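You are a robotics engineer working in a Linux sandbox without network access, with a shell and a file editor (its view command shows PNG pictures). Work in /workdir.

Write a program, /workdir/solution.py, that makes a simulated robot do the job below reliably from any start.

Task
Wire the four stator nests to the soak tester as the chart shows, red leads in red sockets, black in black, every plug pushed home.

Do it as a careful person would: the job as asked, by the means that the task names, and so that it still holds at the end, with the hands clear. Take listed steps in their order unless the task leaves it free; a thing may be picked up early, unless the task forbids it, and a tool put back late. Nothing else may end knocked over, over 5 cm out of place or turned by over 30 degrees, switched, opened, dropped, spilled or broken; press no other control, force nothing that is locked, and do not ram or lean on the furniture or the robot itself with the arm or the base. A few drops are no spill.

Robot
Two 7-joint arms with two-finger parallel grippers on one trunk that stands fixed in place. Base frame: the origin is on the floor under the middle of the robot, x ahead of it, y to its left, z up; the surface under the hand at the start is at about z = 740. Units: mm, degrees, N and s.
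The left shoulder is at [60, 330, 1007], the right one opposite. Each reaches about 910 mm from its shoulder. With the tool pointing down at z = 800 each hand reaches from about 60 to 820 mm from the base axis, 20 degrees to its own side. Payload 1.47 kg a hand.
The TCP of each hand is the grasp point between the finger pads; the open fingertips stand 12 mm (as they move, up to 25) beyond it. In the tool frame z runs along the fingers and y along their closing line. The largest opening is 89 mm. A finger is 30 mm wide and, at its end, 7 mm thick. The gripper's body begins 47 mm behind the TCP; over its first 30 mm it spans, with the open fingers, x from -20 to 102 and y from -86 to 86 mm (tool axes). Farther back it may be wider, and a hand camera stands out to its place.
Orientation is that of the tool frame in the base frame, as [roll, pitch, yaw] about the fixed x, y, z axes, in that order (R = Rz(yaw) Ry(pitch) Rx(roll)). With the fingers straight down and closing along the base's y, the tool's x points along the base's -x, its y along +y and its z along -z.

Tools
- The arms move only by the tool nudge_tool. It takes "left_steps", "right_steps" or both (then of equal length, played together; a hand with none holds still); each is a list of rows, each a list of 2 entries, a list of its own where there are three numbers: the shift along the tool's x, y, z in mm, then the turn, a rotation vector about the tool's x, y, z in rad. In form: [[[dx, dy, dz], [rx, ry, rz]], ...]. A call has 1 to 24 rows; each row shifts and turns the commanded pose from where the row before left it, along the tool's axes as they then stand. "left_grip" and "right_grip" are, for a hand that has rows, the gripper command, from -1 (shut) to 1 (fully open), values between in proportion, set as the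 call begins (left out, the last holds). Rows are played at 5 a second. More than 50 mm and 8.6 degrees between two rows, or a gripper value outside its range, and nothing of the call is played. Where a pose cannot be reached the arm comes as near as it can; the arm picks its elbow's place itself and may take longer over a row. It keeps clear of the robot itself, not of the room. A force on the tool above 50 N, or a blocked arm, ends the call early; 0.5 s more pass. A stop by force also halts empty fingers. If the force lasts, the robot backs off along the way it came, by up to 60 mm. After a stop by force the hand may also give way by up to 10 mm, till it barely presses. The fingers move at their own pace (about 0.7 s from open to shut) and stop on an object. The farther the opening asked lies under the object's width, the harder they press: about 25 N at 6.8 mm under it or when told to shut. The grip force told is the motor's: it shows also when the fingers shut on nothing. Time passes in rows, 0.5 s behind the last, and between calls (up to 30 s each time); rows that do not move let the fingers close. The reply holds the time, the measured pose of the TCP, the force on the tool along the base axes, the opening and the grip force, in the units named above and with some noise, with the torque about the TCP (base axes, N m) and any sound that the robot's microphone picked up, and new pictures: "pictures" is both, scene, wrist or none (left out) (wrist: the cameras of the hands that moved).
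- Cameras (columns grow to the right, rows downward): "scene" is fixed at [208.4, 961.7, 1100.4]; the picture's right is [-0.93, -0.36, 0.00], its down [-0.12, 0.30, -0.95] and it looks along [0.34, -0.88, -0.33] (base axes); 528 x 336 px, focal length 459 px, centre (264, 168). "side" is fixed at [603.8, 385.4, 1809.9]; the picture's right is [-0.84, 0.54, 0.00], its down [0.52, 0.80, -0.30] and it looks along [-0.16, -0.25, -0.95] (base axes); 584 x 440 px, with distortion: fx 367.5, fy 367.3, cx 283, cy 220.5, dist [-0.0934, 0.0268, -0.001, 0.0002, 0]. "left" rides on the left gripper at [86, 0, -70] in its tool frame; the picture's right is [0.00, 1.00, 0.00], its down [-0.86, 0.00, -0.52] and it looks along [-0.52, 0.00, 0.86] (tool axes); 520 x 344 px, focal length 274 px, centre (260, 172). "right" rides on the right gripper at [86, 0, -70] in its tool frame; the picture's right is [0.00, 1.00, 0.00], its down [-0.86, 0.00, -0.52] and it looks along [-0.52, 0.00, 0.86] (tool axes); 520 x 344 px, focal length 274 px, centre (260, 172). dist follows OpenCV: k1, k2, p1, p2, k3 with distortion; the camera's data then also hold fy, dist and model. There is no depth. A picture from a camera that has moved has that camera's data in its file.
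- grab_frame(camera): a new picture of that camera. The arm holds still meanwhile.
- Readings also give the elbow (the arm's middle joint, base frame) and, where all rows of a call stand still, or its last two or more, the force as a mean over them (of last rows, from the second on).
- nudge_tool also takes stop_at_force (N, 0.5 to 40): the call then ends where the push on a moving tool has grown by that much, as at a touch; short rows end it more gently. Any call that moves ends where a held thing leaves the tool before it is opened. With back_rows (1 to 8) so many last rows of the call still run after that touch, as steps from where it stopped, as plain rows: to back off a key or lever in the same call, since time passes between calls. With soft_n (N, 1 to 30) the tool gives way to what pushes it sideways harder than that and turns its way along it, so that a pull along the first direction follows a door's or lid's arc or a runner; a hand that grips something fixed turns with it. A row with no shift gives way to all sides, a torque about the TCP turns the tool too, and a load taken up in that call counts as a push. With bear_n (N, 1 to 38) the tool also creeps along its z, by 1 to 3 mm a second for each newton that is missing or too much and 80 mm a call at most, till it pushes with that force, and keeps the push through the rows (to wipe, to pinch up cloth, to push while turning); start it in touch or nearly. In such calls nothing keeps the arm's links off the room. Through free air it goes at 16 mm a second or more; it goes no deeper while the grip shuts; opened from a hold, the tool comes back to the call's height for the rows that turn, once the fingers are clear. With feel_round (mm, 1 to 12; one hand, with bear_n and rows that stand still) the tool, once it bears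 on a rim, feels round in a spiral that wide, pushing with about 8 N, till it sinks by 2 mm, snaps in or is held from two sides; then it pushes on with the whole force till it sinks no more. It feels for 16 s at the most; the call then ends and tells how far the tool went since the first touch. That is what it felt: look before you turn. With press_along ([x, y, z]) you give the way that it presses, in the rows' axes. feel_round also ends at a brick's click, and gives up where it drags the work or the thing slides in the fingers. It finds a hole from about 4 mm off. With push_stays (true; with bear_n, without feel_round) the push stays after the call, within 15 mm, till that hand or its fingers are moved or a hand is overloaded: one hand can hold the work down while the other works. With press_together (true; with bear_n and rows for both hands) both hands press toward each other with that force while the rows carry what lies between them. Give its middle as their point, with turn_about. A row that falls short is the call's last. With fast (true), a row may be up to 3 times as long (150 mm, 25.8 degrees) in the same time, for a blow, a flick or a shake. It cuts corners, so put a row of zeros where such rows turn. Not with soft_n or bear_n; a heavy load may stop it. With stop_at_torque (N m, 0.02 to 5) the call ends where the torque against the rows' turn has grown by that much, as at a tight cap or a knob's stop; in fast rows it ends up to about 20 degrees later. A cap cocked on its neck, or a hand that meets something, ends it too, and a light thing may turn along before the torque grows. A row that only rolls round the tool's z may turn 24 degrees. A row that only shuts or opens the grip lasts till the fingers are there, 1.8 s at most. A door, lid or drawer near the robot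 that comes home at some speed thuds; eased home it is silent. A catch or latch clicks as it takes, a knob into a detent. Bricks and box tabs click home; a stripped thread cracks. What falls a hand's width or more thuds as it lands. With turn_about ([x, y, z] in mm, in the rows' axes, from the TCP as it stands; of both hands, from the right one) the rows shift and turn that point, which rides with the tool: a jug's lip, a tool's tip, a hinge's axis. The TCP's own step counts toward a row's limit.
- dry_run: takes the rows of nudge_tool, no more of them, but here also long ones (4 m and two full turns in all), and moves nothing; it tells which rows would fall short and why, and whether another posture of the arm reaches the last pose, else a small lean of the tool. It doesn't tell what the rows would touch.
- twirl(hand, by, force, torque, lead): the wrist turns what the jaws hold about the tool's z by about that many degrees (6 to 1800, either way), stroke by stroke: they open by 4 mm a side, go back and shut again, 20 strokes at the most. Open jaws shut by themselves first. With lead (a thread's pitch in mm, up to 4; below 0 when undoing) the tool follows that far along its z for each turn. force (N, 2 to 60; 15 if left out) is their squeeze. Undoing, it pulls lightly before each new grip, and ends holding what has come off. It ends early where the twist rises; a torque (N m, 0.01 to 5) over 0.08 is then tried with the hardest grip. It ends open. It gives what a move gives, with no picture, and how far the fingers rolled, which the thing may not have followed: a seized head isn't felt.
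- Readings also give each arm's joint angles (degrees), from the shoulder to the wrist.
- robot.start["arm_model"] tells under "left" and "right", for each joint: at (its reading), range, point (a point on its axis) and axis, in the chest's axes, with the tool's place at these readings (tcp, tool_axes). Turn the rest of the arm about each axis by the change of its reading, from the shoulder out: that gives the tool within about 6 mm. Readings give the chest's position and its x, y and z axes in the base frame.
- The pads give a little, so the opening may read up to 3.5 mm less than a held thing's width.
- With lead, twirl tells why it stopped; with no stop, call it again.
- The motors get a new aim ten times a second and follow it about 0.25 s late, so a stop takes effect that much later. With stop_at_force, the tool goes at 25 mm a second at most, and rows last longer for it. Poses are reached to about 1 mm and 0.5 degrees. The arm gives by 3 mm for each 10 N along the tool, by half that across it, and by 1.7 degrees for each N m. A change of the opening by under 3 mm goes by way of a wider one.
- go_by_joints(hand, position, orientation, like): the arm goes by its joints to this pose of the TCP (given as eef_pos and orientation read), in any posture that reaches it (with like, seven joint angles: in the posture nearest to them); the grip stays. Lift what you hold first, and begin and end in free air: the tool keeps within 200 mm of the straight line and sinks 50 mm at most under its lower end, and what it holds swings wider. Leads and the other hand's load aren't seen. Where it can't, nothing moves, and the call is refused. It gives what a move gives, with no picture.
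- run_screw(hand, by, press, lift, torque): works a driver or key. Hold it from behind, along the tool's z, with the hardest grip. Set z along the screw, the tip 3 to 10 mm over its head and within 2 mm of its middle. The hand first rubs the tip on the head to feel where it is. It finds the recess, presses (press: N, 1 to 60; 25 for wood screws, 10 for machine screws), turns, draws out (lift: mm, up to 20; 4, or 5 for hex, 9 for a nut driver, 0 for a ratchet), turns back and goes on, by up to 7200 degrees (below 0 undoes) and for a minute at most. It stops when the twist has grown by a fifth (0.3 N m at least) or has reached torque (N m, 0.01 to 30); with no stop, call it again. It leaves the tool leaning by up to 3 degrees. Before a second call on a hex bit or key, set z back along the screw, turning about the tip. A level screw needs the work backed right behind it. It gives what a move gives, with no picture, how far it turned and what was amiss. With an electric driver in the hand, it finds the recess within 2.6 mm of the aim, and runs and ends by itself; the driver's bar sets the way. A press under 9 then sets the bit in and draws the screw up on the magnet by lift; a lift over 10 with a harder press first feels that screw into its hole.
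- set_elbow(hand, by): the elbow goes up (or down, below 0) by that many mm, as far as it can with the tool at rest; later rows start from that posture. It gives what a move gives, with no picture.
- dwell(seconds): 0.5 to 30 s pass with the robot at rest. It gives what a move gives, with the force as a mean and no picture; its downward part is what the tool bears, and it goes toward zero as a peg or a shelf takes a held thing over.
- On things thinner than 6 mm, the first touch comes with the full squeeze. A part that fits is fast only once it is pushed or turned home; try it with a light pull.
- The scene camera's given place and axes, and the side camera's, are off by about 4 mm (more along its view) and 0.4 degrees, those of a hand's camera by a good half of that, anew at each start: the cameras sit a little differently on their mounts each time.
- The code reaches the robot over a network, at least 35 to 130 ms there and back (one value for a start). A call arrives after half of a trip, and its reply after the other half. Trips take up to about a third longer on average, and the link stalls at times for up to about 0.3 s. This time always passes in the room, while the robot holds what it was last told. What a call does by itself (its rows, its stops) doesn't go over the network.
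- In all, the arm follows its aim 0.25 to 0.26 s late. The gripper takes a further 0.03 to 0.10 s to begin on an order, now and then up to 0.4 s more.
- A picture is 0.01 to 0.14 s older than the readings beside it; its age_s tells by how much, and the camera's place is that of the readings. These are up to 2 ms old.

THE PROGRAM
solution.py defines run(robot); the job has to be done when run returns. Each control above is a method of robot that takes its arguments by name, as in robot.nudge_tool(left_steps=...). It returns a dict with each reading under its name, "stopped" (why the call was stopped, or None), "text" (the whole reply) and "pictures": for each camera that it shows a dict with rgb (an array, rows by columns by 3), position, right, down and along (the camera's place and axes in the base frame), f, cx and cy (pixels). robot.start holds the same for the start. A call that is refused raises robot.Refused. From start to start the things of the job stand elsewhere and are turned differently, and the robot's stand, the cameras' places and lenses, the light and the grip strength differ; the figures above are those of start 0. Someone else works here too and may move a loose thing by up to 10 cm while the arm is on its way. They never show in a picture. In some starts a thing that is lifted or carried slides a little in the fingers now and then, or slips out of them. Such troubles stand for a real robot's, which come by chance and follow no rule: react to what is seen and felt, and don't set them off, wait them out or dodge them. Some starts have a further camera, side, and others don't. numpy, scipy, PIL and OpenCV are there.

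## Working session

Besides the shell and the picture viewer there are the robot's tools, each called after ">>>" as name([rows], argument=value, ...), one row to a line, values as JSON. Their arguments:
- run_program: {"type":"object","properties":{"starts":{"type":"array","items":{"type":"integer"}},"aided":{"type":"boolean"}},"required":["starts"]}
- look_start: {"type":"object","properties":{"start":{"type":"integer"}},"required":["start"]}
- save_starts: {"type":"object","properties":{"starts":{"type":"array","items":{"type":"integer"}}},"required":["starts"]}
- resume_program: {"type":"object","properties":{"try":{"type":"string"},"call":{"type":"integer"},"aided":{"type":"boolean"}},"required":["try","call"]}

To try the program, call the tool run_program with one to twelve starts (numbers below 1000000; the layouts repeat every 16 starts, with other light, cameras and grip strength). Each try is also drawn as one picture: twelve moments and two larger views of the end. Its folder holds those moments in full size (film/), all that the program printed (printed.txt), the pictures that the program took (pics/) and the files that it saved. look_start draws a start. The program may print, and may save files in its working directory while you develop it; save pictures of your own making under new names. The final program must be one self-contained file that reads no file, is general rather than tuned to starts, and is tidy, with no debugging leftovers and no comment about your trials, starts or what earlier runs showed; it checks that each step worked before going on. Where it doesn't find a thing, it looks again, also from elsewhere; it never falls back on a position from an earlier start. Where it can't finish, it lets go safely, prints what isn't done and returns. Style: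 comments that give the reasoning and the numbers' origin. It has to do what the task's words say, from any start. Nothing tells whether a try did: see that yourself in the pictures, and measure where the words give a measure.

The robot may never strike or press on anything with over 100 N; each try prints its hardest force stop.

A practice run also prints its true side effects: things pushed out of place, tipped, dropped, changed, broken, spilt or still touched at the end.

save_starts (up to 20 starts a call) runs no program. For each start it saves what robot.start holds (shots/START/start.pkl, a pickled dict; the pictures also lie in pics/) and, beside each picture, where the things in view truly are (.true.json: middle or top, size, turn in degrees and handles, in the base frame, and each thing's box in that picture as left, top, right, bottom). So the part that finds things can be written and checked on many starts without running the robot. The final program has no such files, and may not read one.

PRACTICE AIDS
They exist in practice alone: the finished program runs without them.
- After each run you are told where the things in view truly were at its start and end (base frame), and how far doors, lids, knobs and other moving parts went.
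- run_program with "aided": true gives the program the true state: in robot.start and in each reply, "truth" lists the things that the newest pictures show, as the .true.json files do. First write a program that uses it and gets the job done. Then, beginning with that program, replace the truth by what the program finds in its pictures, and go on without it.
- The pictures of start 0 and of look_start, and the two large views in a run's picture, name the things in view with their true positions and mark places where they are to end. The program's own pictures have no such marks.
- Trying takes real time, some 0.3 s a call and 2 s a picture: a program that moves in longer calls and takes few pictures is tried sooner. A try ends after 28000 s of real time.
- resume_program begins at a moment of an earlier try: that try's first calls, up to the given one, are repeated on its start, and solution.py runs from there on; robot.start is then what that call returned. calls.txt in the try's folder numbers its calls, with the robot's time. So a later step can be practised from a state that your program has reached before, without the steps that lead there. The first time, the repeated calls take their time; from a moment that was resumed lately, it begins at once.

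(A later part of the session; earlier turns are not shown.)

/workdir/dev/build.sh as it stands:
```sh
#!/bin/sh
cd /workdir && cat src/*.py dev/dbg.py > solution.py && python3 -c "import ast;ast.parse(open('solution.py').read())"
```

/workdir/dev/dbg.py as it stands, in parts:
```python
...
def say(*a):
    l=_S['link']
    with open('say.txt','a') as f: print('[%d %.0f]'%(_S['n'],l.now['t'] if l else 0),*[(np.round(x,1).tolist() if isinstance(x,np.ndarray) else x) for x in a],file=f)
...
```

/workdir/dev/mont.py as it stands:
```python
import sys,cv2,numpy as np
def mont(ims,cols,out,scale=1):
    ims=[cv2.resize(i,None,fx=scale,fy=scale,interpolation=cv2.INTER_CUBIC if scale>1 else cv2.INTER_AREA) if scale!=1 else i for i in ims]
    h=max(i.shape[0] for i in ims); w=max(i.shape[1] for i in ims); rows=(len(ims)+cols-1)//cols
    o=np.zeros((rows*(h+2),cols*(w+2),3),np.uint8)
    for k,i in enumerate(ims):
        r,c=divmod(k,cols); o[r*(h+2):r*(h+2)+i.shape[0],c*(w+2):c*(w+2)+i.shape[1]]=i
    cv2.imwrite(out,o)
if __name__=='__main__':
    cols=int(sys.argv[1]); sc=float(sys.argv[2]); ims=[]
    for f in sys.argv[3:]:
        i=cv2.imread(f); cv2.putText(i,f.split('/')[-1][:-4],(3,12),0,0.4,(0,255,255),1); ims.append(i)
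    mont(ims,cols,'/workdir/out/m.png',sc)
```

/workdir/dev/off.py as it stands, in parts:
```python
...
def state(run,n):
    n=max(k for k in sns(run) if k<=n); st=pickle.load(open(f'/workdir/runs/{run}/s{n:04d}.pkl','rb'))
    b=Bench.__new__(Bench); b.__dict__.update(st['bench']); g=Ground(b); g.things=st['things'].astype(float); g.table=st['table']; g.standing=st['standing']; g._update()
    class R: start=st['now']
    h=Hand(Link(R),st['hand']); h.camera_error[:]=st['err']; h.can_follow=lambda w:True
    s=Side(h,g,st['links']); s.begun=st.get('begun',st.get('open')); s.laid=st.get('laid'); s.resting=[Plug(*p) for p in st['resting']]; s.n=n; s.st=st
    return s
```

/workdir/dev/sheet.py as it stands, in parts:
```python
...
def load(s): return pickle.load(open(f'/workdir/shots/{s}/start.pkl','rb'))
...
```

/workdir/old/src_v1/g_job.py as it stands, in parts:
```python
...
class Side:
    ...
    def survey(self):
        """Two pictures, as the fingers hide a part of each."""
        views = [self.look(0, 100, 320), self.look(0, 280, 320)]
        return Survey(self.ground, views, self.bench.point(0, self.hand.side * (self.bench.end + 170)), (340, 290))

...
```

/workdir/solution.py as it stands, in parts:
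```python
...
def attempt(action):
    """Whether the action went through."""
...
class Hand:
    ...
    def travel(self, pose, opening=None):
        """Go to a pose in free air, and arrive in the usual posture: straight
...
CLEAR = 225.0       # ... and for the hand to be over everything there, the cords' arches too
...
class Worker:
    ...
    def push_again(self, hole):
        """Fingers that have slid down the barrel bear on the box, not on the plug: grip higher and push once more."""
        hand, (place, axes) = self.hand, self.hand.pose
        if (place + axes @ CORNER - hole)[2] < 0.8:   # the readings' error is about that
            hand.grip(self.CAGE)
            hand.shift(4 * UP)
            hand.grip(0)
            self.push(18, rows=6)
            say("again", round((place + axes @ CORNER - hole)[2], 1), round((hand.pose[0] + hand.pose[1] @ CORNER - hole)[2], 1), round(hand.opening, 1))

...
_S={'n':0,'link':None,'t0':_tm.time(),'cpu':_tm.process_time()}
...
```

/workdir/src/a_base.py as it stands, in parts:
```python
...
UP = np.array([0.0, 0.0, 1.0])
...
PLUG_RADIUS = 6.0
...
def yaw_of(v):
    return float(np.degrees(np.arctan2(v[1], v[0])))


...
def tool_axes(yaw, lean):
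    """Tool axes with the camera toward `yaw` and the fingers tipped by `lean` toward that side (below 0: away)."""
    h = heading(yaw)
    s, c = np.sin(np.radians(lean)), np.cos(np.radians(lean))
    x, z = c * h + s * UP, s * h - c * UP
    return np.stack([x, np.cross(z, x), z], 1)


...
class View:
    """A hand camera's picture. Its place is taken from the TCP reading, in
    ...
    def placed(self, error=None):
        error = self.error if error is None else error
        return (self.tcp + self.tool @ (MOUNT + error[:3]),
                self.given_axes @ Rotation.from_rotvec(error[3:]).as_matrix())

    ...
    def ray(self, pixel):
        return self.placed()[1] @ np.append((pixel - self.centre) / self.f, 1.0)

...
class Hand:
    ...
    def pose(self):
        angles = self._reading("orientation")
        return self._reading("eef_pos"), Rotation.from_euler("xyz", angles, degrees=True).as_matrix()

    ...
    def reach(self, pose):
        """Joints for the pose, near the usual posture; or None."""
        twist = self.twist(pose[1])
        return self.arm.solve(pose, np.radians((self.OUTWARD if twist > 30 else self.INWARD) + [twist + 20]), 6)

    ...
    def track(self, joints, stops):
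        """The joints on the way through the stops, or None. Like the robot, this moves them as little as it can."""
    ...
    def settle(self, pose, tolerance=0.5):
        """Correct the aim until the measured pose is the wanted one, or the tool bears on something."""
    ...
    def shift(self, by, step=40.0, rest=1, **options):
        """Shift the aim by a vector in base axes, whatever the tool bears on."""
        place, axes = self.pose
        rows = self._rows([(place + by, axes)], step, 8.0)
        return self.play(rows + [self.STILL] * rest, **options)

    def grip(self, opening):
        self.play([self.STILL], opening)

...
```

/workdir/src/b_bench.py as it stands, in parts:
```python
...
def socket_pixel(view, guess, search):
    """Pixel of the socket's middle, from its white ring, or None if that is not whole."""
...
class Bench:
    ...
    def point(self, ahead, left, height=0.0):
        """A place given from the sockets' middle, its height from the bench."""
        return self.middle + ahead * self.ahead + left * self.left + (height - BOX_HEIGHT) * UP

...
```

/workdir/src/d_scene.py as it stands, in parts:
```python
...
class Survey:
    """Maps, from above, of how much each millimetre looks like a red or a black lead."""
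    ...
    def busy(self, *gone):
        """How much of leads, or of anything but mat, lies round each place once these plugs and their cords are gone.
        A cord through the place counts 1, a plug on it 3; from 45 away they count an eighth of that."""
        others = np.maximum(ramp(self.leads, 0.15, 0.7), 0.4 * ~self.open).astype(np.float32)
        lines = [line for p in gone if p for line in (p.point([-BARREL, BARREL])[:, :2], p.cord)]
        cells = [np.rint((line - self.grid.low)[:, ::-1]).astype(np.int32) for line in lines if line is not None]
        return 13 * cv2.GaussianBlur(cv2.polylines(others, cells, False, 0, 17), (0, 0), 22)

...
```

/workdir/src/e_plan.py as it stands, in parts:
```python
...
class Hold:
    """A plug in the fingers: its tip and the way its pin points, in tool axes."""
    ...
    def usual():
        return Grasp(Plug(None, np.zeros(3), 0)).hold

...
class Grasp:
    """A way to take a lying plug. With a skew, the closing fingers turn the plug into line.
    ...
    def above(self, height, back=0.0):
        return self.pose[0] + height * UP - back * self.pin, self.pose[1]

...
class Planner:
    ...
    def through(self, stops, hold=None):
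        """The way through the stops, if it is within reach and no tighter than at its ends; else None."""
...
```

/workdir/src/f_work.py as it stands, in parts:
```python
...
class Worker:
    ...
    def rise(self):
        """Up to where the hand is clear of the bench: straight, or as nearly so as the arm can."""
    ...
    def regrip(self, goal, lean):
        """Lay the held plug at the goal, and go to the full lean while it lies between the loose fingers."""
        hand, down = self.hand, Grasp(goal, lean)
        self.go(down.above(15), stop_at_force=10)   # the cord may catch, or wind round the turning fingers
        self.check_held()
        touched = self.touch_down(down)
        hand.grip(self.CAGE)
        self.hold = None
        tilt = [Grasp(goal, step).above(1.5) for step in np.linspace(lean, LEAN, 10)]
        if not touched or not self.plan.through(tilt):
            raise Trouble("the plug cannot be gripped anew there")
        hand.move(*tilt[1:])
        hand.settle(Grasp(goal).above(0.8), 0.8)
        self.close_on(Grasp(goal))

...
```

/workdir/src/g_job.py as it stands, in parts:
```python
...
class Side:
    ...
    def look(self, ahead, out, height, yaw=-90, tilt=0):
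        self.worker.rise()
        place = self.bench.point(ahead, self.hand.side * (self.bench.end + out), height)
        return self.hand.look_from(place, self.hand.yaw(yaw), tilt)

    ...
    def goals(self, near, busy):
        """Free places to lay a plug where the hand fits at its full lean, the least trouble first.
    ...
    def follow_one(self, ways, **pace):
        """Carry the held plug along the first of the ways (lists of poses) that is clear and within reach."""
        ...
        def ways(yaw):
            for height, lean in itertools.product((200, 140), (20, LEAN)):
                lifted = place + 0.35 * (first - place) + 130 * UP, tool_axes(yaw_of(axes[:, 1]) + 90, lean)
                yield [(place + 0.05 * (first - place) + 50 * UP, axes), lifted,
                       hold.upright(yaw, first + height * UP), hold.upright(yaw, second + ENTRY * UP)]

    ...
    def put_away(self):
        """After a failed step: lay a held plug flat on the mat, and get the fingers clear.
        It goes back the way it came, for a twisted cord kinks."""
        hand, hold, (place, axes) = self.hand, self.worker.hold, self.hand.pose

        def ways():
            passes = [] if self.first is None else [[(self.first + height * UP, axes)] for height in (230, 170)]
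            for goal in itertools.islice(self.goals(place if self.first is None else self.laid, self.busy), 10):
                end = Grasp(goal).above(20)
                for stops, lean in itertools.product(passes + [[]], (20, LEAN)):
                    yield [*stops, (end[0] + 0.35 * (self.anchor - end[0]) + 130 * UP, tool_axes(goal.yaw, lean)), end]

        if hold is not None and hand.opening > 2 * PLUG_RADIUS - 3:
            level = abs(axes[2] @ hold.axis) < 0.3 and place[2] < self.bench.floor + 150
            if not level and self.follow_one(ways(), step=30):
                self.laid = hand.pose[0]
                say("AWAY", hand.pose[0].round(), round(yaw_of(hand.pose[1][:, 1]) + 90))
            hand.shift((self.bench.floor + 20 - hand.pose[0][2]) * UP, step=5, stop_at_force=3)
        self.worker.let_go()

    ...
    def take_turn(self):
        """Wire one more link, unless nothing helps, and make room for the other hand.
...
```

```bash
cd /workdir && cat src/b_bench.py; ls shots | tr '\n' ' '; ls dev | tr '\n' ' '; cat dev/lib.py 2>/dev/null | head -50; cat dev/t38.py
```

```text
# ------------------------------------------------------------ the two boxes

def redness(rgb):
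    """0 to 1; by chroma, so that shade and exposure do not matter."""
    r, g, b = np.moveaxis(rgb, -1, 0)
    return np.clip(((r - np.maximum(g, b)) / (r + g + b + 20) + 0.02) / 0.2, 0, 1)


def blueness(rgb):
    r, g, b = np.moveaxis(rgb, -1, 0)
    return (b - r) / (r + g + b + 10)


def socket_lattice(x, y, z, yaw, gap=ROW_GAP, slip=0.0, pitch=PAIR_PITCH, width=PAIR_WIDTH):
    """Sockets [row, column]: row 0 is the tester's, 1 the nests'; columns run
    from the robot's left (1 and A) to its right, red in the even ones."""
    column = np.arange(8)
    along = (1.5 - column // 2) * pitch + (0.5 - column % 2) * width
    return np.array([[x, y, z] + row * gap * heading(yaw) + (along[:, None] + row * slip) * heading(yaw + 90)
                     for row in (-0.5, 0.5)])


def find_lattice(views):
    """Rough (x, y, yaw) of the sockets' middle from the red discs, or None."""
    grid = Grid([250, -500], [950, 500], 1.0)
    looks = [view.at(grid.points(BENCH_Z + BOX_HEIGHT)) for view in views]
    radius = np.hypot(*(np.indices((31, 31)) - 15))
    middle, surround = radius < 8, (radius > 12) & (radius < 15)
    pattern = middle / middle.sum() - 2 * surround / surround.sum()
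    score = np.max([cv2.filter2D(redness(rgb) * seen, -1, pattern) for rgb, seen in looks], axis=0)
    spots = grid.xy[(score > 0.45) & (score == ndimage.maximum_filter(score, 15))]
    best = (6.5, None)   # seven of the eight red sockets rule out a shift by one pair
    for spot, yaw in itertools.product(spots, np.arange(-20.0, 20.1, 1.0)):
        model = socket_lattice(0, 0, 0, yaw)[:, ::2, :2].reshape(-1, 2)
        for anchor in model:
            off = np.linalg.norm((model - anchor + spot)[:, None] - spots, axis=2).min(1)
            votes = (off < 9).sum() - np.minimum(off, 9).sum() / 200
            if votes > best[0]:
                best = (votes, (*(spot - anchor), yaw))
    return best[1]


def socket_pixel(view, guess, search):
    """Pixel of the socket's middle, from its white ring, or None if that is not whole."""
    grid = Grid.around(guess, 12 + search, 1 / 3)
    rgb, seen = view.at(grid.points(guess[2]))
    radius = np.hypot(*(np.indices((73, 73)) - 36)) / 3
    pattern = np.where(radius < SOCKET_RADIUS - 1, -1.0, radius < SOCKET_RADIUS + 0.5).astype(np.float32)
    _, match, _, (j, i) = cv2.minMaxLoc(cv2.matchTemplate(rgb[..., 1].copy(), pattern, cv2.TM_CCOEFF_NORMED))
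    if match < 0.3:
        return None
    middle = np.append(grid.xy[i + 36, j + 36], guess[2])
    spokes = np.array([heading(a) for a in np.arange(0, 360, 7.5)])
    radii = SOCKET_RADIUS + np.arange(-2.5, 2.5, 0.1)
    terms = np.c_[spokes[:, :2], np.ones(48), spokes[:, 0] * spokes[:, 1], spokes[:, 0] ** 2 - 0.5]
    for _ in range(2):   # fit an ellipse to the steepest rise of green on each spoke
        rgb, seen = view.at(middle + spokes[:, None] * radii[:, None])
        rise = ndimage.gaussian_filter1d(rgb[..., 1], 4, axis=1, order=1, mode="nearest")
        weight = np.maximum(rise - 0.5 * rise.max(1, keepdims=True), 0)
        if not seen.all() or (weight.sum(1) <= 0).any():
            return None
        edge = weight @ radii / weight.sum(1)
        fit = np.linalg.lstsq(terms, edge, rcond=None)[0]
        middle[:2] += fit[:2]
    return view.project(middle) if np.std(edge - terms @ fit) < 0.25 else None


def adjust(hands, views, lattice):
    """Fit the lattice and both cameras' mounts to the sockets in all views."""
    usual = np.array([ROW_GAP, 0.0, PAIR_PITCH, PAIR_WIDTH])
    for search in (9, 4):
        sockets = socket_lattice(*lattice).reshape(-1, 3)
        seen = []
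        for number, view in views:
            found = {i: socket_pixel(view, s, search) for i, s in enumerate(sockets)}
            found = {i: pixel for i, pixel in found.items() if pixel is not None}
            if len(found) >= 2:
                seen.append((number, view, list(found), np.array(list(found.values()))))
        if any(sum(s[0] == number for s in seen) < 3 for number in range(len(hands))):
            raise Trouble("the sockets are seen in too few pictures")

        def residuals(x):
            model, errors = socket_lattice(*x[:8]).reshape(-1, 3), x[8:].reshape(-1, 6)
            misses = [(view.project(model[which], errors[number]) - pixels).ravel()
                      for number, view, which, pixels in seen]
            # Weak priors: the mounts are off by about 2.5 mm and 0.3 degrees.
            priors = [(errors / np.repeat([5.0, 0.01], 3)).ravel(), (x[4:8] - usual) / 5]
            return np.concatenate(misses + priors)

        first = np.concatenate([lattice] + [hand.camera_error for hand in hands])
        fit = least_squares(residuals, first, loss="soft_l1", f_scale=0.7, x_scale="jac")
        lattice = fit.x[:8]
        for hand, error in zip(hands, fit.x[8:].reshape(-1, 6)):
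            hand.camera_error[:] = error
    if np.median(np.abs(fit.fun)) > 0.8:
        raise Trouble("the pictures of the sockets do not agree")
    return lattice


class Bench:
    """The two boxes, with axes along them: ahead from the tester to the nests, and left."""

    def __init__(self, lattice):
        self.sockets = socket_lattice(*lattice)
        self.middle = np.array(lattice[:3])
        self.top, self.floor = lattice[2], lattice[2] - BOX_HEIGHT
        self.ahead, self.left = heading(lattice[3]), heading(lattice[3] + 90)
        self.row = lattice[4] / 2                        # from the middle to either row
        self.end = 1.5 * lattice[6] + lattice[7] / 2     # ... and to the outer sockets

    def point(self, ahead, left, height=0.0):
        """A place given from the sockets' middle, its height from the bench."""
        return self.middle + ahead * self.ahead + left * self.left + (height - BOX_HEIGHT) * UP

    def local(self, points):
        d = np.asarray(points)[..., :2] - self.middle[:2]
        return d @ self.ahead[:2], d @ self.left[:2]

    def heights(self, points):
        """Of the boxes, their bolt lugs and the stators over the bench, as measured in pictures."""
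        ahead, left = self.local(points)
        tester, nests, out = ahead + self.row, ahead - self.row, np.abs(left) - self.end
        lugs = (out < 47) & ((np.abs(tester + 20) < 14) | (np.abs(nests - 61) < 14))
        boxes = (out < 25) & (((tester > -67) & (tester < 27)) | ((nests > -20) & (nests < 143)))
        stators = (out < 25) & (np.hypot(nests - 86, left % PAIR_PITCH - PAIR_PITCH / 2) < 47)
        return np.select([stators, boxes, lugs], [BOX_HEIGHT + 52, BOX_HEIGHT, 9.0], 0.0)
0 1 10 11 12 13 14 15 2 3 4 5 6 7 8 9 build.sh dbg.py e1.py e2.py e3.py e4.py e5.py e6.py e7.py final.sh geo.py kin.py lib0.py mont.py off.py pl.py pp.py rec.py sheet.py t1.py t10.py t11.py t12.py t13.py t14.py t15.py t16.py t17.py t18.py t19.py t2.py t20.py t21.py t22.py t23.py t24.py t25.py t26.py t27.py t28.py t29.py t3.py t30.py t31.py t32.py t33.py t34.py t35.py t36.py t37.py t38.py t4.py t5.py t6.py t7.py t8.py t9.py t_ba.py vm.py vv.py zoom.py import pickle,glob,numpy as np
from scipy.spatial.transform import Rotation as R
rows=pickle.load(open('/tmp/rows.pkl','rb')); out=[]; fl={}
for r in rows:
    P=r['P']
    if not P or not P[-1]['snap']: continue
    run=r['run'][:3]+'_start'+r['run'][4:]
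    if run not in fl: fl[run]=pickle.load(open(sorted(glob.glob(f'runs/{run}/s0*.pkl'))[0],'rb'))['bench']['floor']+30
    n=P[-1]['now']; A=R.from_euler('xyz',n['o'],degrees=True).as_matrix()
    c=min((n['p']+A@[15,y,25])[2] for y in(-10,10))
    out.append((c,r['run'],r['s'],P[-1]['n'],r['slip'],P[0]['d'],P[-1]['d'],n['F'][2],n['h'],c-fl[run]))
out.sort()
print({k[9:]:round(float(v),1) for k,v in fl.items()})
print(len(out),np.percentile([o[0] for o in out],[0,2,10,25,50,75,90,100]).round(1))
for i,o in enumerate(out):
    if i<22 or (o[1],o[2]) in (('027/119','black B'),('028/122','red A')): print(i,'%.1f'%o[0],*o[1:9],'%.1f'%o[9])
X=np.array([(o[4],o[0]) for o in out])
for lo in (-2,-1,0,1): q=X[(X[:,0]>=lo)&(X[:,0]<lo+1+(lo==1))]; print(lo,len(q),np.percentile(q[:,1],[5,50,95]).round(1))
```

```bash
cd /workdir && cat dev/off.py; cat > dev/t39.py <<'E'
import sys,pickle,glob,numpy as np
src=''.join(open(f).read() for f in sorted(glob.glob('/workdir/src/*.py'))); say=lambda *a:None
exec(src)
def lv(run,n):
    d=pickle.load(open(f'runs/{run}/v{n:04d}.pkl','rb')); v=View.__new__(View); v.__dict__.update(d); v.rgb=v.rgb.astype(np.float32); return v
for run,ns in (('029_start47',(100,159,196,199,230,275,293)),('020_start47',None),('028_start127',None)):
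    st=pickle.load(open(sorted(glob.glob(f'runs/{run}/s0*.pkl'))[0],'rb')); S=st['bench']['sockets']; print(run,S[0,0].round(1),S[1,4].round(1),st['errs']['left'].round(4))
    ns=ns or [int(f[-8:-4]) for f in sorted(glob.glob(f'runs/{run}/v0*.pkl'))][22:60]
    for n in ns:
        v=lv(run,n); o=[]
        for s in S.reshape(-1,3):
            p=socket_pixel(v,s,6)
            if p is not None:
                r=v.ray(p); c=v.placed()[0]; o.append((c+r*(s[2]-c[2])/r[2]-s)[:2])
        if o and v.who=='left': print(' ',n,v.who,len(o),np.median(o,0).round(1))
E
python3 dev/t39.py
```

```text
import sys,glob,pickle,time; sys.path.insert(0,'/workdir/dev')
exec(''.join(open(f).read() for f in sorted(glob.glob('/workdir/src/*.py'))),globals())
from mont import mont
class _R:
    def __init__(s,n=0): s.start=pickle.load(open(f'/workdir/shots/{n}/start.pkl','rb'))
def mkhands(n=0):
    link=Link(_R(n)); return [Hand(link,'left'),Hand(link,'right')]
def mkview(d):
    v=View.__new__(View); v.__dict__.update(d); return v
def bgr(a): return np.clip(a,0,255).astype(np.uint8)[...,::-1].copy()
def top(a): return a[::-1,::-1].copy()
np.set_printoptions(suppress=True,precision=2,linewidth=200)
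def loadviews(run):
    D=pickle.load(open(f'/workdir/runs/{run}/views.pkl','rb'))
    return {k:(mkview(v) if isinstance(v,dict) else [(n,mkview(w)) for n,w in v] if k=='cal' else v) for k,v in D.items()}
def drawsurvey(S,plugs=(),maps=None):
    m=S.mean if maps is None else maps
    im=np.dstack([m[1]*255,m[1]*255,np.maximum(m[0],m[1])*255]); im[~S.seen]=(70,40,0)
    im=np.ascontiguousarray(im.astype(np.uint8)); px=lambda p:tuple(int(round(q)) for q in ((p[:2]-S.grid.low)/S.grid.cell)[::-1])
    for p in plugs:
        cv2.arrowedLine(im,px(p.middle),px(p.point(30)),(0,255,0),1)
        if p.cord is not None:
            for q in p.cord: cv2.circle(im,px(q),0,(0,255,0),-1)
    im=top(im); H,W=im.shape[:2]
    for n,p in enumerate(plugs):
        x,y=px(p.point(35)); cv2.putText(im,f'{n}:{p.score:.2f}',(W-x,H-y),0,0.4,(0,255,255),1)
    return im
def say(*a): print(*[(np.round(x,1).tolist() if isinstance(x,np.ndarray) else x) for x in a])
def lv(run,n):
    d=pickle.load(open(f'/workdir/runs/{run}/v{n:04d}.pkl','rb')); d['rgb']=d['rgb'].astype(np.float32); return mkview(d)
def vns(run): return sorted(int(f[-8:-4]) for f in glob.glob(f'/workdir/runs/{run}/v[0-9]*.pkl'))
def sns(run): return sorted(int(f[-8:-4]) for f in glob.glob(f'/workdir/runs/{run}/s[0-9]*.pkl'))
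def state(run,n):
    n=max(k for k in sns(run) if k<=n); st=pickle.load(open(f'/workdir/runs/{run}/s{n:04d}.pkl','rb'))
    b=Bench.__new__(Bench); b.__dict__.update(st['bench']); g=Ground(b); g.things=st['things'].astype(float); g.table=st['table']; g.standing=st['standing']; g._update()
    class R: start=st['now']
    h=Hand(Link(R),st['hand']); h.camera_error[:]=st['err']; h.can_follow=lambda w:True
    s=Side(h,g,st['links']); s.begun=st.get('begun',st.get('open')); s.laid=st.get('laid'); s.resting=[Plug(*p) for p in st['resting']]; s.n=n; s.st=st
    return s
029_start47 [503.6 242.6 769.9] [616.9  46.9 769.9] [ 2.3690e-01 -3.6797e+00 -9.9500e-02 -4.4000e-03 -3.0000e-03 -2.2000e-03]
  100 left 4 [0.4 0.1]
  159 left 4 [0.6 0.3]
  196 left 14 [ 0.4 -0.1]
  199 left 14 [-0.1  0.2]
  230 left 3 [-0.1  0.3]
  275 left 5 [ 0.3 -0.2]
  293 left 10 [ 0.4 -0.1]
020_start47 [503.6 242.6 769.9] [616.9  46.9 769.9] [ 2.3690e-01 -3.6797e+00 -9.9500e-02 -4.4000e-03 -3.0000e-03 -2.2000e-03]
  83 left 4 [ 0.7 -0. ]
  89 left 3 [ 0.6 -0.5]
  97 left 5 [0.2 0.2]
  111 left 1 [ 0.3 -0.1]
  132 left 6 [-0.  -0.1]
  230 left 2 [ 0.7 -0.3]
  251 left 3 [0.6 0.2]
  257 left 1 [0.1 0.5]
  270 left 3 [0.1 0.4]
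  273 left 2 [ 0.1 -0.4]
  276 left 2 [ 0.3 -0.1]
  283 left 3 [ 0.6 -0.8]
  291 left 3 [ 0.5 -0.7]
  299 left 3 [0.5 0.6]
  315 left 1 [0.2 0.1]
028_start127 [504.1 243.  770.2] [617.2  46.5 770.2] [-3.5890e-01 -1.7898e+00 -2.8091e+00 -1.5000e-03 -5.0000e-04  2.3000e-03]
  83 left 4 [ 0.7 -0.1]
  88 left 3 [ 0.2 -0.1]
  96 left 5 [-0.1 -0.4]
  111 left 2 [ 0.4 -0.4]
  129 left 6 [0.1 0.1]
  211 left 2 [ 0.2 -0.3]
  231 left 2 [-0.3 -0.3]
  245 left 1 [ 0.4 -0.9]
  264 left 1 [-0.1 -0.3]
```

```bash
cd /workdir && cat > dev/t40.py <<'E'
import re,glob,sys,os,numpy as np
for d in sorted(glob.glob('runs/02[4-9]*')+glob.glob('runs/03*')):
    f=d+'/say.txt' if os.path.exists(d+'/say.txt') else d+'/printed.txt'
    if not os.path.exists(d+'/log.txt'): continue
    T={}; prev=0; J={}
    for l in open(d+'/log.txt'):
        p=l.split()
        if p[1]!='dry': T[int(p[0])]=float(p[1])-prev; prev=float(p[1]); J[int(p[0])]=eval(re.search(r'J(\[.*?\])',l).group(1))
    o=[]
    for l in open(f):
        m=re.match(r'\[(\d+) \d+\] push 6',l)
        if m: n=int(m.group(1)); o.append('%.0f'%T[n]+('(%d)'%J[n][5] if T[n]>12 else ''))
    print(d[5:],' '.join(o))
E
python3 dev/t40.py; grep -E '^(23[0-9]) ' runs/028_start127/log.txt | cut -c1-200;  grep -E '^(27[0-9]|28[0-7]) ' runs/029_start47/log.txt | cut -c1-200
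```

```text
024_start100 17(16) 12(72) 12 9 18(21) 13(70) 12 12(20) 18(8) 4 10 6 11 18(7) 11 12 12
024_start101 18(-6) 18(26) 12 3 18(6) 18(27) 11 10 18(5) 18(6) 12 12 18(21) 18(6) 18(11) 12
024_start102 15(-10) 18(12) 13(22) 11 18(1) 18(15) 12 11 18(7) 17(24) 11 12 18(22) 13(17) 18(11) 3
024_start104 13(0) 18(7) 13(30) 10 18(8) 18(13) 13(35) 3 11 4 13(-15) 12(-2) 12(10) 18(24) 12(20) 18(6) 17(10) 17(6) 18(68) 6 8 11 14(60) 4 6 14(52) 18(50) 17(50) 3 13(10) 9 3 4 18(81) 18(78) 4 4 3 10 18(25) 8 4 17(69) 15(70) 3 9 3 5 10 10 5 4 4 3 9 17(43)
024_start105 18(8) 18(77) 12(25) 17(72) 8 11 12(14) 18(16) 18(27) 12(26) 13(-13) 18(0) 18(-1) 13(14) 18(-13) 18(-4) 12(-10) 12(6)
024_start107 11 16(17) 11 18(37) 17(35) 17(35) 17(36) 11 17(16) 18(16) 10 11 10 5 5 10 15(33) 18(38) 17(43) 17(46) 17(45) 18(24) 4 5 17(31) 3 8 18(71) 11 11 18(10) 18(19) 12 11 18(3) 18(20) 3 17(10)
024_start108 3 18(15) 10 10 16(10) 18(60) 13(35) 12 12(29) 18(-6) 18(22) 12 12 11 9 18(12) 11
024_start109 18(6) 18(16) 12 11 18(0) 18(24) 11 18(5) 11 12(2) 10 11 12 4 7 17(25) 10 9 4 17(22) 17(20) 11 12 3 3 12(74) 12 5 17(29) 17(25) 4 17(44) 17(40) 4 13(20) 14(72) 18(2) 10
024_start110 11 18(20) 12 11 17(-2) 18(22) 8 9 18(-7) 10 12(21) 12 11 4 18(-6) 12
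024_start97 18(-4) 18(25) 3 9 18(12) 11 11 10 18(3) 12(8) 10 7 18(7) 11 10 17(4)
025_start47 17(-5) 18(-4) 18(12) 12(69) 8 13(57) 12 4
026_start109 3 10
027_start112 12(8) 17(13) 12(20) 12(31) 12(12) 8 17(57) 12 3 10 10 18(34) 17(-7) 17(23) 18(11) 18(17) 18(19) 16(18) 18(-8) 18(-8) 3 18(-5) 12(3) 12(19) 11 18(2) 11
027_start114 18(11) 18(30) 12 12 18(13) 18(37) 12 11 18(1) 18(3) 18(14) 12 18(-1) 18(13) 12(2) 11
027_start115 11 18(9) 13(32) 10 11 3 9 12 12 12 11 12 11 12(-12) 11 12(19) 17(5) 11
027_start119 17(13) 18(25) 12 15(0) 11 10 18(29) 12(19) 11 18(-1) 18(5) 11 3 18(-10) 12 18(25) 17(-6) 12
027_start120 11 3 12(26) 3 11 18(62) 12 10 14(-4) 18(21) 12 12 12 11 11 10
027_start125 12 11 12 11 12 12 11 12 12(12) 18(12) 12 10 10 17(15) 18(18) 18(4) 18(20) 18(1) 12
028_start121 11 3 5 12 12 18(84) 13(26) 10 10 16(-2) 12 11 12(-10) 4 3 13(5)
028_start122 17(10) 18(12) 4 10 10 12 11 11 11 18(-16) 14(25) 3 3 11 11 2 12(6)
028_start123 10 18(18) 3 11 18(10) 18(23) 12 10 18(7) 18(8) 18(18) 11 12 18(4) 3 12(14) 10
028_start127 18(7) 18(16) 13(26) 4 13(8) 18(58) 12(30) 11 14(19) 14(-16) 12 12(8) 12(2) 12 18(-6) 12
028_start128 13(6) 18(54) 12 11 18(12) 18(61) 18(9) 18(21) 18(9) 18(13) 18(28) 12(29) 11 11 12 17(-4) 12(3)
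028_start141 11 18(16) 12(15) 17(38) 12(-2) 3 11 11 18(0) 4 18(1) 12 12(5) 18(4) 18(20) 12
029_start47 17(13) 3 17(-31) 17(33) 12(63)
230 370.6 nudge l n=19 [482.1, 239.6, 864.3] [-179.9, 29.8, -170.0] F[0.6, 0.3, -0.6] w12.5 J[11, -8, -1, 153, -56, 11, -107] 
232 371.9 nudge l n=3 [485.5, 240.9, 818.4] [179.9, 29.5, -170.1] F[0.3, 0.0, -0.4] w12.5 J[7, 3, 0, 148, -82, 8, -83] 
233 372.9 nudge l n=2 [483.5, 239.1, 818.1] [-179.9, 30.0, -170.0] F[1.0, 0.2, 0.6] w12.5 J[7, 2, 0, 148, -85, 8, -80] 
234 373.9 nudge l n=2 [484.7, 238.8, 818.0] [-179.9, 30.0, -170.0] F[0.0, 0.1, 0.0] w12.5 J[7, 3, 0, 148, -85, 8, -80] 
235 386.6 nudge l n=3 [486.1, 239.6, 805.5] [179.1, 30.1, -173.0] F[-0.9, 0.5, 0.5] w12.5 J[7, 6, -1, 146, -94, 8, -74] stopped in row 3 (left hand): it sank and bears again, or is held from two sides
236 401.2 nudge l n=3 [484.4, 240.4, 799.7] [-179.9, 32.8, -173.3] F[-0.4, 0.8, 0.3] w12.0 J[6, 7, 1, 144, -112, 8, -56] heard: snap | stopped in row 3 (left hand): it sank and bears again, or is held
237 403.0 nudge l n=6 [484.8, 240.2, 799.3] [-179.9, 33.5, -173.2] F[-8.2, 1.6, 18.2] w12.0 J[6, 7, 1, 144, -115, 8, -53] 
238 404.8 nudge l n=1 [484.6, 240.2, 799.4] [-179.9, 33.5, -173.2] F[0.4, 0.0, 0.8] w28.2 J[6, 7, 1, 144, -115, 8, -53] 
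239 dry ok
270 378.1 nudge l n=2 [517.5, 501.4, 797.6] [-179.2, -60.3, 109.9] F[-0.8, 0.3, -0.1] w12.0 J[47, 54, -53, 110, -18, 58, 122] 
271 dry ok
272 383.6 nudge l n=24 [502.8, 344.3, 953.9] [-179.6, -0.9, 7.7] F[0.1, 1.1, 0.4] w12.0 J[77, -18, -73, 124, -20, 62, 22] 
273 388.9 nudge l n=24 [485.8, 242.3, 1009.6] [-179.3, 27.6, -146.9] F[0.4, -0.1, 0.4] w12.2 J[94, -44, -56, 133, -64, 78, -86] 
274 392.3 nudge l n=14 [596.0, 40.4, 861.7] [-179.9, 29.9, -159.7] F[0.0, -0.3, -0.2] w12.2 J[162, -46, -113, 106, -81, 65, -77] 
276 393.5 nudge l n=3 [599.2, 38.6, 815.8] [179.8, 29.7, -160.2] F[-0.3, 0.4, 0.3] w12.2 J[165, -51, -117, 105, -86, 64, -74] 
277 394.4 nudge l n=2 [598.0, 40.4, 816.0] [179.8, 29.7, -160.2] F[0.3, -0.1, 0.4] w12.2 J[164, -51, -117, 105, -86, 64, -74] 
278 406.7 nudge l n=3 [600.1, 40.5, 804.5] [-179.9, 31.0, -160.4] F[0.1, -0.4, 0.9] w12.2 J[165, -52, -118, 106, -90, 63, -72] stopped in row 3 (left hand): it sank and bears again, or is held from tw
279 423.8 nudge l n=3 [599.1, 42.2, 802.7] [-178.7, 31.4, -160.5] F[2.2, -7.7, 5.6] w12.2 J[163, -53, -116, 107, -92, 63, -72] 
280 430.6 nudge l n=3 [598.6, 37.5, 799.7] [177.8, 31.4, -157.6] F[0.4, 0.4, 0.8] w12.2 J[168, -55, -117, 103, -90, 70, -70] heard: snap | stopped in row 3 (left hand): it sank and bears again, or is 
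281 432.4 nudge l n=6 [598.4, 37.3, 799.6] [177.9, 31.7, -157.4] F[-7.6, 5.9, 17.3] w12.2 J[168, -55, -117, 103, -90, 70, -70] 
282 433.7 nudge l n=1 [598.5, 37.5, 799.9] [178.0, 31.6, -157.3] F[0.6, 0.4, 0.7] w17.4 J[168, -55, -117, 103, -90, 70, -70] 
283 434.7 nudge l n=2 [599.4, 35.9, 799.3] [178.0, 31.5, -157.5] F[-0.8, 0.8, 8.7] w17.4 J[168, -55, -117, 102, -90, 70, -70] 
284 435.6 nudge l n=1 [599.6, 37.0, 799.5] [177.8, 31.5, -157.5] F[-2.5, 2.6, 11.0] w12.4 J[168, -55, -117, 102, -90, 70, -70] 
285 437.3 nudge l n=6 [599.5, 37.0, 799.4] [177.9, 31.7, -157.3] F[-5.0, 5.3, 17.8] w12.4 J[168, -55, -117, 102, -90, 70, -70] 
286 439.1 nudge l n=1 [599.2, 36.8, 799.7] [178.1, 31.6, -157.2] F[-1.0, 0.0, 0.3] w28.3 J[168, -55, -117, 103, -90, 70, -70] 
287 dry ok
```

```bash
cd /workdir && cat > dev/t41.py <<'E'
import re,glob,sys,os,numpy as np
R=[]
for d in sorted(glob.glob('runs/02[0-9]*')+glob.glob('runs/03*')):
    f=d+'/say.txt' if os.path.exists(d+'/say.txt') else d+'/printed.txt'
    if not os.path.exists(d+'/log.txt'): continue
    J={}
    for l in open(d+'/log.txt'):
        p=l.split()
        if p[1]!='dry': J[int(p[0])]=eval(re.search(r'J(\[.*?\])',l).group(1))
    cur=None; seen=set()
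    for l in open(f):
        m=re.match(r'\[(\d+) \d+\] (\S+)(.*)',l)
        if not m: continue
        n,k,r=int(m.group(1)),m.group(2),m.group(3)
        if k=='CARRY':
            s=' '.join(r.split()[:2]); cur=dict(run=d[5:],s=s,psi=r.split()[3],P=[],first=s not in seen,tr=False); seen.add(s); R.append(cur)
        elif k=='push' and cur: cur['P'].append((n,int(r.split()[0]),'True' in r,J[n][5],J[n][0]))
        elif k=='TROUBLE' and cur and cur['P'] and n<cur['P'][-1][0]+8: cur['tr']=True
        elif k in('TAKE','FETCH'): cur=None
R=[r for r in R if r['P'] and r['first']]
for r in R: r['bad']=r['tr'] or sum(p[1]==6 for p in r['P'])>1; r['j']=r['P'][0][3]
for lo,hi in((-90,-10),(-10,0),(0,10),(10,20),(20,30),(30,45),(45,60),(60,200)):
    q=[r for r in R if lo<=r['j']<hi]; print(lo,hi,len(q),sum(r['bad'] for r in q),[(r['run'][:3]+'/'+r['run'][9:],r['s']) for r in q if r['bad']])
E
python3 dev/t41.py
```

```text
-90 -10 17 0 []
-10 0 53 2 [('025/47', 'red A'), ('027/119', 'red D')]
0 10 115 6 [('020/32', 'red D'), ('020/47', 'red 1'), ('024/104', 'red D'), ('027/115', 'black 3'), ('028/123', 'red D'), ('028/128', 'black A')]
10 20 106 4 [('020/39', 'red B'), ('024/109', 'red B'), ('027/125', 'black 2'), ('029/47', 'red 1')]
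20 30 84 2 [('024/107', 'black C'), ('027/112', 'black 2')]
30 45 43 2 [('024/107', 'black B'), ('027/112', 'red B')]
45 60 18 1 [('028/122', 'red B')]
60 200 22 3 [('024/105', 'black B'), ('027/112', 'black C'), ('027/115', 'black C')]
```

```bash
cd /workdir && python3 - <<'E'
import re
p='src/f_work.py'; s=open(p).read()
old="""            hand.grip(self.CAGE)
            hand.shift(4 * UP)
            hand.grip(0)
"""
new="""            hand.grip(self.CAGE)
            hand.shift(11 * UP)   # the push has left the aim about 7 under the tool
            hand.settle((place + 4 * UP, axes), 1.0)
            hand.grip(0)
"""
assert old in s; open(p,'w').write(s.replace(old,new))
p='src/g_job.py'; s=open(p).read()
old=s[s.index("        if hold is not None and hand.opening > 2 * PLUG_RADIUS - 3:\n            level"):s.index("            hand.shift((self.bench.floor + 20")]
print(old)
new="""        def over_mat():
            if not self.follow_one(ways(), step=30):   # the usual posture has more ways open to it
                self.worker.rise()
                hand.unwind()
                return self.follow_one(ways(), step=30)
            return True

        if hold is not None and hand.opening > 2 * PLUG_RADIUS - 3:
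            level = abs(axes[2] @ hold.axis) < 0.3 and place[2] < self.bench.floor + 150
            if not level and over_mat():
                self.laid = hand.pose[0]
                say("AWAY", hand.pose[0].round(), round(yaw_of(hand.pose[1][:, 1]) + 90))
"""
open('/tmp/new_put.txt','w').write(new)
E
cat > dev/t42.py <<'E'
exec(open('/workdir/dev/off.py').read())
S=state('029_start47',119); h=S.hand
now=h.link.now
now['left_eef_pos']=[484.5, 246.7, 916.2]; now['left_orientation']=[179.8, 29.9, 169.8]; now['left_joint angles']=[-87, -30, 76, 133, -115, -40, -62]
vs=[lv('029_start47',n) for n in (124,127,130,133)]
S.survey=Survey(S.ground,vs,S.bench.point(0,S.bench.end+190),(350,260)); S.busy=S.survey.busy(None); S.laid=np.array([416,482,746.])
hold=Hold.usual(); place,axes=h.pose
for goal in itertools.islice(S.goals(place,S.busy),10):
    end=Grasp(goal).above(20)
    for lean in (20,60):
        st=[h.pose,(end[0]+0.35*(S.anchor-end[0])+130*UP,tool_axes(goal.yaw,lean)),end]
        print(goal.middle[:2],goal.yaw,lean,bool(S.plan.through(st,hold)),h.track(h.joints,st) is not None,h.track(h.reach(h.pose),st) is not None)
E
python3 dev/t42.py
```

```text
        if hold is not None and hand.opening > 2 * PLUG_RADIUS - 3:
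            level = abs(axes[2] @ hold.axis) < 0.3 and place[2] < self.bench.floor + 150
            if not level and self.follow_one(ways(), step=30):
                self.laid = hand.pose[0]
                say("AWAY", hand.pose[0].round(), round(yaw_of(hand.pose[1][:, 1]) + 90))

[419.95 382.5 ] -90.0 20 False False True
[419.95 382.5 ] -90.0 60 False False True
[439.95 382.53] -75.0 20 False False True
[439.95 382.53] -75.0 60 False False True
[419.98 362.5 ] -90.0 20 False False True
[419.98 362.5 ] -90.0 60 False False True
[419.92 402.5 ] -90.0 20 False False True
[419.92 402.5 ] -90.0 60 False False True
[439.92 402.53] -75.0 20 False False True
[439.92 402.53] -75.0 60 False False True
[419.95 382.5 ] -75.0 20 False False True
[419.95 382.5 ] -75.0 60 False False True
[419.98 362.5 ] -75.0 20 False False True
[419.98 362.5 ] -75.0 60 False False True
[439.95 382.53] -90.0 20 False False True
[439.95 382.53] -90.0 60 False False True
[419.95 382.5 ] -105.0 20 False False True
[419.95 382.5 ] -105.0 60 False False True
[439.98 362.53] -75.0 20 False False True
[439.98 362.53] -75.0 60 False False True
```

```bash
cd /workdir && python3 - <<'E'
p='src/g_job.py'; s=open(p).read()
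old="""        if hold is not None and hand.opening > 2 * PLUG_RADIUS - 3:
            level = abs(axes[2] @ hold.axis) < 0.3 and place[2] < self.bench.floor + 150
            if not level and self.follow_one(ways(), step=30):
"""
new="""        def unwound():
            # A wrist that has gone through its straight position has no such way till the posture is changed.
            top = np.append(place[:2], self.bench.floor + CLEAR), axes
            return self.follow_one([[top]]) and attempt(lambda: hand.travel(top))

        if hold is not None and hand.opening > 2 * PLUG_RADIUS - 3:
            level = abs(axes[2] @ hold.axis) < 0.3 and place[2] < self.bench.floor + 150
            if not level and (self.follow_one(ways(), step=30) or (unwound() and self.follow_one(ways(), step=30))):
"""
assert old in s; open(p,'w').write(s.replace(old,new))
E
sh dev/build.sh && sed -i 's/if (place + axes @ CORNER - hole)\[2\] < 0.8:/if (place + axes @ CORNER - hole)[2] < 80:/' solution.py && cat >> solution.py <<'E'

def _t(S):
    hand,w,b=S.hand,S.worker,S.bench
    _S['n']=187
    def lv(n):
        d=_pk.load(open('/workdir/runs/029_start47/v%04d.pkl'%n,'rb')); v=View.__new__(View); v.__dict__.update(d); v.rgb=v.rgb.astype(np.float32); return v
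    S.survey=Survey(S.ground,[lv(n) for n in (124,127,130,133)],b.point(0,b.end+190),(350,260)); S.busy=S.survey.busy(None); S.laid=np.array([416,482,746.])
    w.hold=Hold.usual(); say('look',hand.look().n,np.degrees(hand.joints),hand.opening)
    attempt(S.put_away)
    S.links=[((0,1),(1,5))]
    S.take_turn()
RESUME=('029_start47',119,_t)
E
```

```text
(no output)
```

>>> resume_program(try="029_start47", call=187, aided=true)

```text
start 47: the program ran to its end; ended at 451 s after 108 calls; force stops 0; side effects: none; picture: runs/030_start47/film.png
truly, at the start (base frame, mm): red lead middle [381.0, 480.0, 743.0]; red plug middle [400.0, 372.0, 746.0], turned -163.0 degrees; red plug middle [436.0, 385.0, 746.0], turned -163.0 degrees; black lead middle [432.0, -350.0, 743.0]; black plug middle [428.0, -240.0, 746.0], turned -14.0 degrees; black plug middle [465.0, -245.0, 746.0], turned -180.0 degrees; red lead middle [526.0, -316.0, 743.0]; red plug middle [504.0, -209.0, 746.0], turned -172.0 degrees; red plug middle [542.0, -208.0, 746.0], turned -144.0 degrees; black lead middle [499.0, 425.0, 743.0]; black plug middle [517.0, 317.0, 746.0], turned -168.0 degrees; black plug middle [553.0, 330.0, 746.0], turned 29.0 degrees; red lead middle [581.0, 516.0, 744.0]; red plug middle [559.0, 414.0, 746.0], turned -173.0 degrees; red plug middle [602.0, 403.0, 746.0], turned -178.0 degrees; black lead middle [659.0, -319.0, 743.0]
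truly, at the end (base frame, mm): red lead middle [490.0, 376.0, 754.0]; red plug middle [466.0, 494.0, 750.0], turned 17.0 degrees; red plug middle [430.0, 327.0, 746.0], turned -163.0 degrees; black lead middle [432.0, -350.0, 743.0]; black plug middle [428.0, -240.0, 746.0], turned -14.0 degrees; black plug middle [465.0, -245.0, 746.0], turned -180.0 degrees; red lead middle [526.0, -316.0, 743.0]; red plug middle [504.0, -209.0, 746.0], turned -172.0 degrees; red plug middle [542.0, -208.0, 746.0], turned -144.0 degrees; black lead middle [500.0, 425.0, 743.0]; black plug middle [517.0, 317.0, 746.0], turned 174.0 degrees; black plug middle [553.0, 330.0, 746.0], turned 39.0 degrees; red lead middle [577.0, 517.0, 743.0]; red plug middle [558.0, 414.0, 746.0], turned 180.0 degrees; red plug middle [597.0, 405.0, 746.0], turned 178.0 degrees; black lead middle [659.0, -319.0, 743.0]
TRUTH  -- -- -- -- -- -- -- -- | -- -- -- -- -- -- -- -- |
real 511 s, cpu 4
```

```bash
cd /workdir; cat runs/030_start47/printed.txt; grep -v votes runs/030_start47/say.txt | cut -c1-200; head -30 runs/030_start47/log.txt | cut -c1-220
```

```text
TRUTH  -- -- -- -- -- -- -- -- | -- -- -- -- -- -- -- -- |
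real 511 s, cpu 4
[188 282] look 188 [77.6, 15.4, -76.4, 120.6, -149.8, -29.9, -25.8] 0.0
[197 292] TAKE [662.0, 381.0] -58 60.0 0 cl 0.0
[201 297] close [0.1, -0.6, 0.0] -1 0.92
[205 303] touch 0.2
[208 304] match 1.56
[208 304] slip -0.2 0 12.1
[211 308] SPREAD [406.0, 462.0] 110 286 0.4 top [662.0, 349.0, 1168.0]
[214 312] CARRY black 1 psi -160.0 0
[221 331] push 6 [1.3, 11.0] False
[222 335] push 18 [1.9, 15.5] True
[223 337] push 18 [3.1, 15.7] True
[229 344] push 18 [4.9, 12.3] True
[229 344] again 1.0 4.1 12.0
[240 356] loose [(207, 117, 0.63, True)] of 3 2
[240 356] TAKE [506.0, 400.0] 119 60.0 0 cl 0.19
[244 366] close [-0.9, 1.2, 0.0] -1 0.77
[247 370] touch 3.3
[250 372] match 0.96
[250 372] slip -1.8 0 12.3
[254 375] match 1.05
[254 375] slip -0.3 0 12.0
[256 376] CARRY black C psi -160.0 4
[263 410] push 6 [2.5, 11.9] False
[264 419] push 18 [2.1, 15.7] True
[265 420] push 18 [3.4, 15.8] True
[270 427] push 18 [5.2, 11.9] True
[270 427] again 0.6 4.2 12.5
189 283.1 nudge l n=1 [508.9, 244.2, 910.8] [178.0, 28.2, 171.1] F[0.6, 0.5, -0.5] w28.0 J[78, 15, -76, 121, -150, -30, -26] 
190 dry ok
191 284.5 nudge l n=4 [495.7, 242.5, 991.7] [177.9, 28.2, 171.1] F[0.3, -0.6, -0.2] w28.0 J[99, 18, -102, 114, -151, -43, -23] 
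192 288.9 go_by l n=0 [560.3, 409.5, 955.5] [-179.9, -30.9, -90.0] F[0.3, 1.6, 0.6] w28.0 J[4, 17, -29, 101, 37, 81, -127] 
193 289.8 nudge l n=2 [559.6, 411.2, 956.2] [179.8, -31.3, -89.8] F[0.1, 0.3, 0.0] w28.0 J[3, 18, -29, 101, 37, 82, -127] 
195 dry ok
196 291.6 nudge l n=5 [561.9, 570.2, 954.7] [179.9, -31.2, -90.1] F[0.3, 0.0, -0.4] w28.0 J[-15, 36, -32, 74, 40, 98, -138] 
198 dry ok
199 295.7 nudge l n=7 [628.0, 434.4, 964.1] [-179.7, -60.1, -57.8] F[-0.5, -0.2, -0.6] w28.0 J[-9, 22, -24, 106, 73, 77, -124] 
200 297.4 nudge l n=6 [624.6, 434.5, 801.4] [-179.7, -60.1, -58.1] F[-0.3, -0.2, 0.8] w28.0 J[-12, 40, -21, 106, 83, 74, -141] 
202 298.9 nudge l n=3 [652.3, 397.4, 782.2] [-179.9, -59.9, -58.4] F[-0.6, -0.6, 0.1] w28.0 J[-9, 43, -18, 103, 86, 70, -141] 
203 299.8 nudge l n=2 [652.8, 398.3, 780.1] [-179.9, -59.9, -58.4] F[0.1, 0.9, -0.7] w28.0 J[-9, 44, -18, 102, 86, 70, -141] 
204 300.8 nudge l n=2 [651.8, 396.6, 780.5] [-179.9, -59.9, -58.4] F[0.3, 0.9, -0.5] w28.0 J[-9, 43, -18, 103, 86, 70, -141] 
205 302.8 nudge l n=8 [651.7, 397.5, 765.6] [180.0, -59.9, -58.3] F[0.1, 0.4, 0.7] w28.0 J[-10, 45, -17, 102, 87, 70, -142] stopped in row 7 (left hand): the force on the tool changed by as much as was asked; the command
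206 303.5 nudge l n=1 [651.6, 397.4, 766.5] [-180.0, -59.8, -58.3] F[-0.2, 1.2, 0.7] w28.0 J[-10, 45, -17, 102, 87, 70, -142] 
207 304.5 nudge l n=1 [651.6, 397.5, 766.4] [179.2, -60.1, -57.6] F[-0.4, 0.2, -0.4] w12.1 J[-10, 46, -17, 102, 87, 70, -142] 
209 305.4 nudge l n=2 [652.3, 396.6, 796.5] [179.2, -60.1, -57.6] F[-0.3, 0.4, 0.4] w12.1 J[-9, 41, -18, 103, 85, 71, -139] 
210 dry ok
211 308.3 nudge l n=11 [662.4, 348.7, 1167.6] [179.8, -59.8, -80.0] F[0.4, -0.4, 0.1] w12.1 J[-13, 31, -18, 61, 67, 105, -100] 
212 dry ok
213 311.5 nudge l n=13 [383.3, 449.6, 1170.0] [-179.7, -60.0, -100.3] F[0.6, 0.4, -0.9] w12.1 J[-25, 7, -23, 88, 42, 134, -134] 
214 dry ok
215 315.5 nudge l n=16 [485.5, 189.3, 867.4] [-179.8, 29.9, -159.9] F[-1.3, 0.0, -0.2] w12.1 J[-5, -5, 27, 146, -51, 22, -93] 
217 316.7 nudge l n=3 [484.3, 187.6, 816.1] [-179.9, 29.9, -159.8] F[-0.3, -0.5, -0.7] w12.1 J[-6, 6, 26, 144, -73, 22, -73] 
218 317.6 nudge l n=2 [485.3, 187.0, 818.4] [-179.9, 29.9, -159.9] F[-0.3, 0.2, -1.2] w12.1 J[-6, 5, 26, 144, -72, 22, -74] 
219 318.6 nudge l n=2 [485.0, 188.1, 818.4] [179.6, 30.0, -160.4] F[-0.5, 0.5, -0.3] w12.1 J[-6, 5, 26, 144, -71, 22, -75] 
220 319.5 nudge l n=2 [484.1, 187.5, 817.2] [-179.6, 29.9, -160.0] F[-0.3, 0.0, -1.0] w12.1 J[-6, 5, 26, 144, -72, 22, -74] 
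221 330.6 nudge l n=3 [484.7, 188.3, 805.5] [-179.3, 30.8, -158.8] F[3.0, 0.0, -0.7] w12.1 J[-5, 8, 25, 143, -79, 23, -66] stopped in row 3 (left hand): it sank and bears again, or is held from two sides; the commanded p
222 335.3 nudge l n=3 [484.8, 187.8, 800.6] [-179.1, 31.8, -158.3] F[-0.2, 0.4, 0.8] w12.1 J[-4, 9, 25, 143, -83, 24, -62] heard: snap | stopped in row 3 (left hand): it sank and bears again, or is held from two sides; t
223 337.0 nudge l n=6 [485.3, 187.5, 800.1] [-179.2, 32.7, -158.2] F[-7.2, 3.2, 19.0] w12.1 J[-4, 9, 25, 143, -84, 24, -60] 
```

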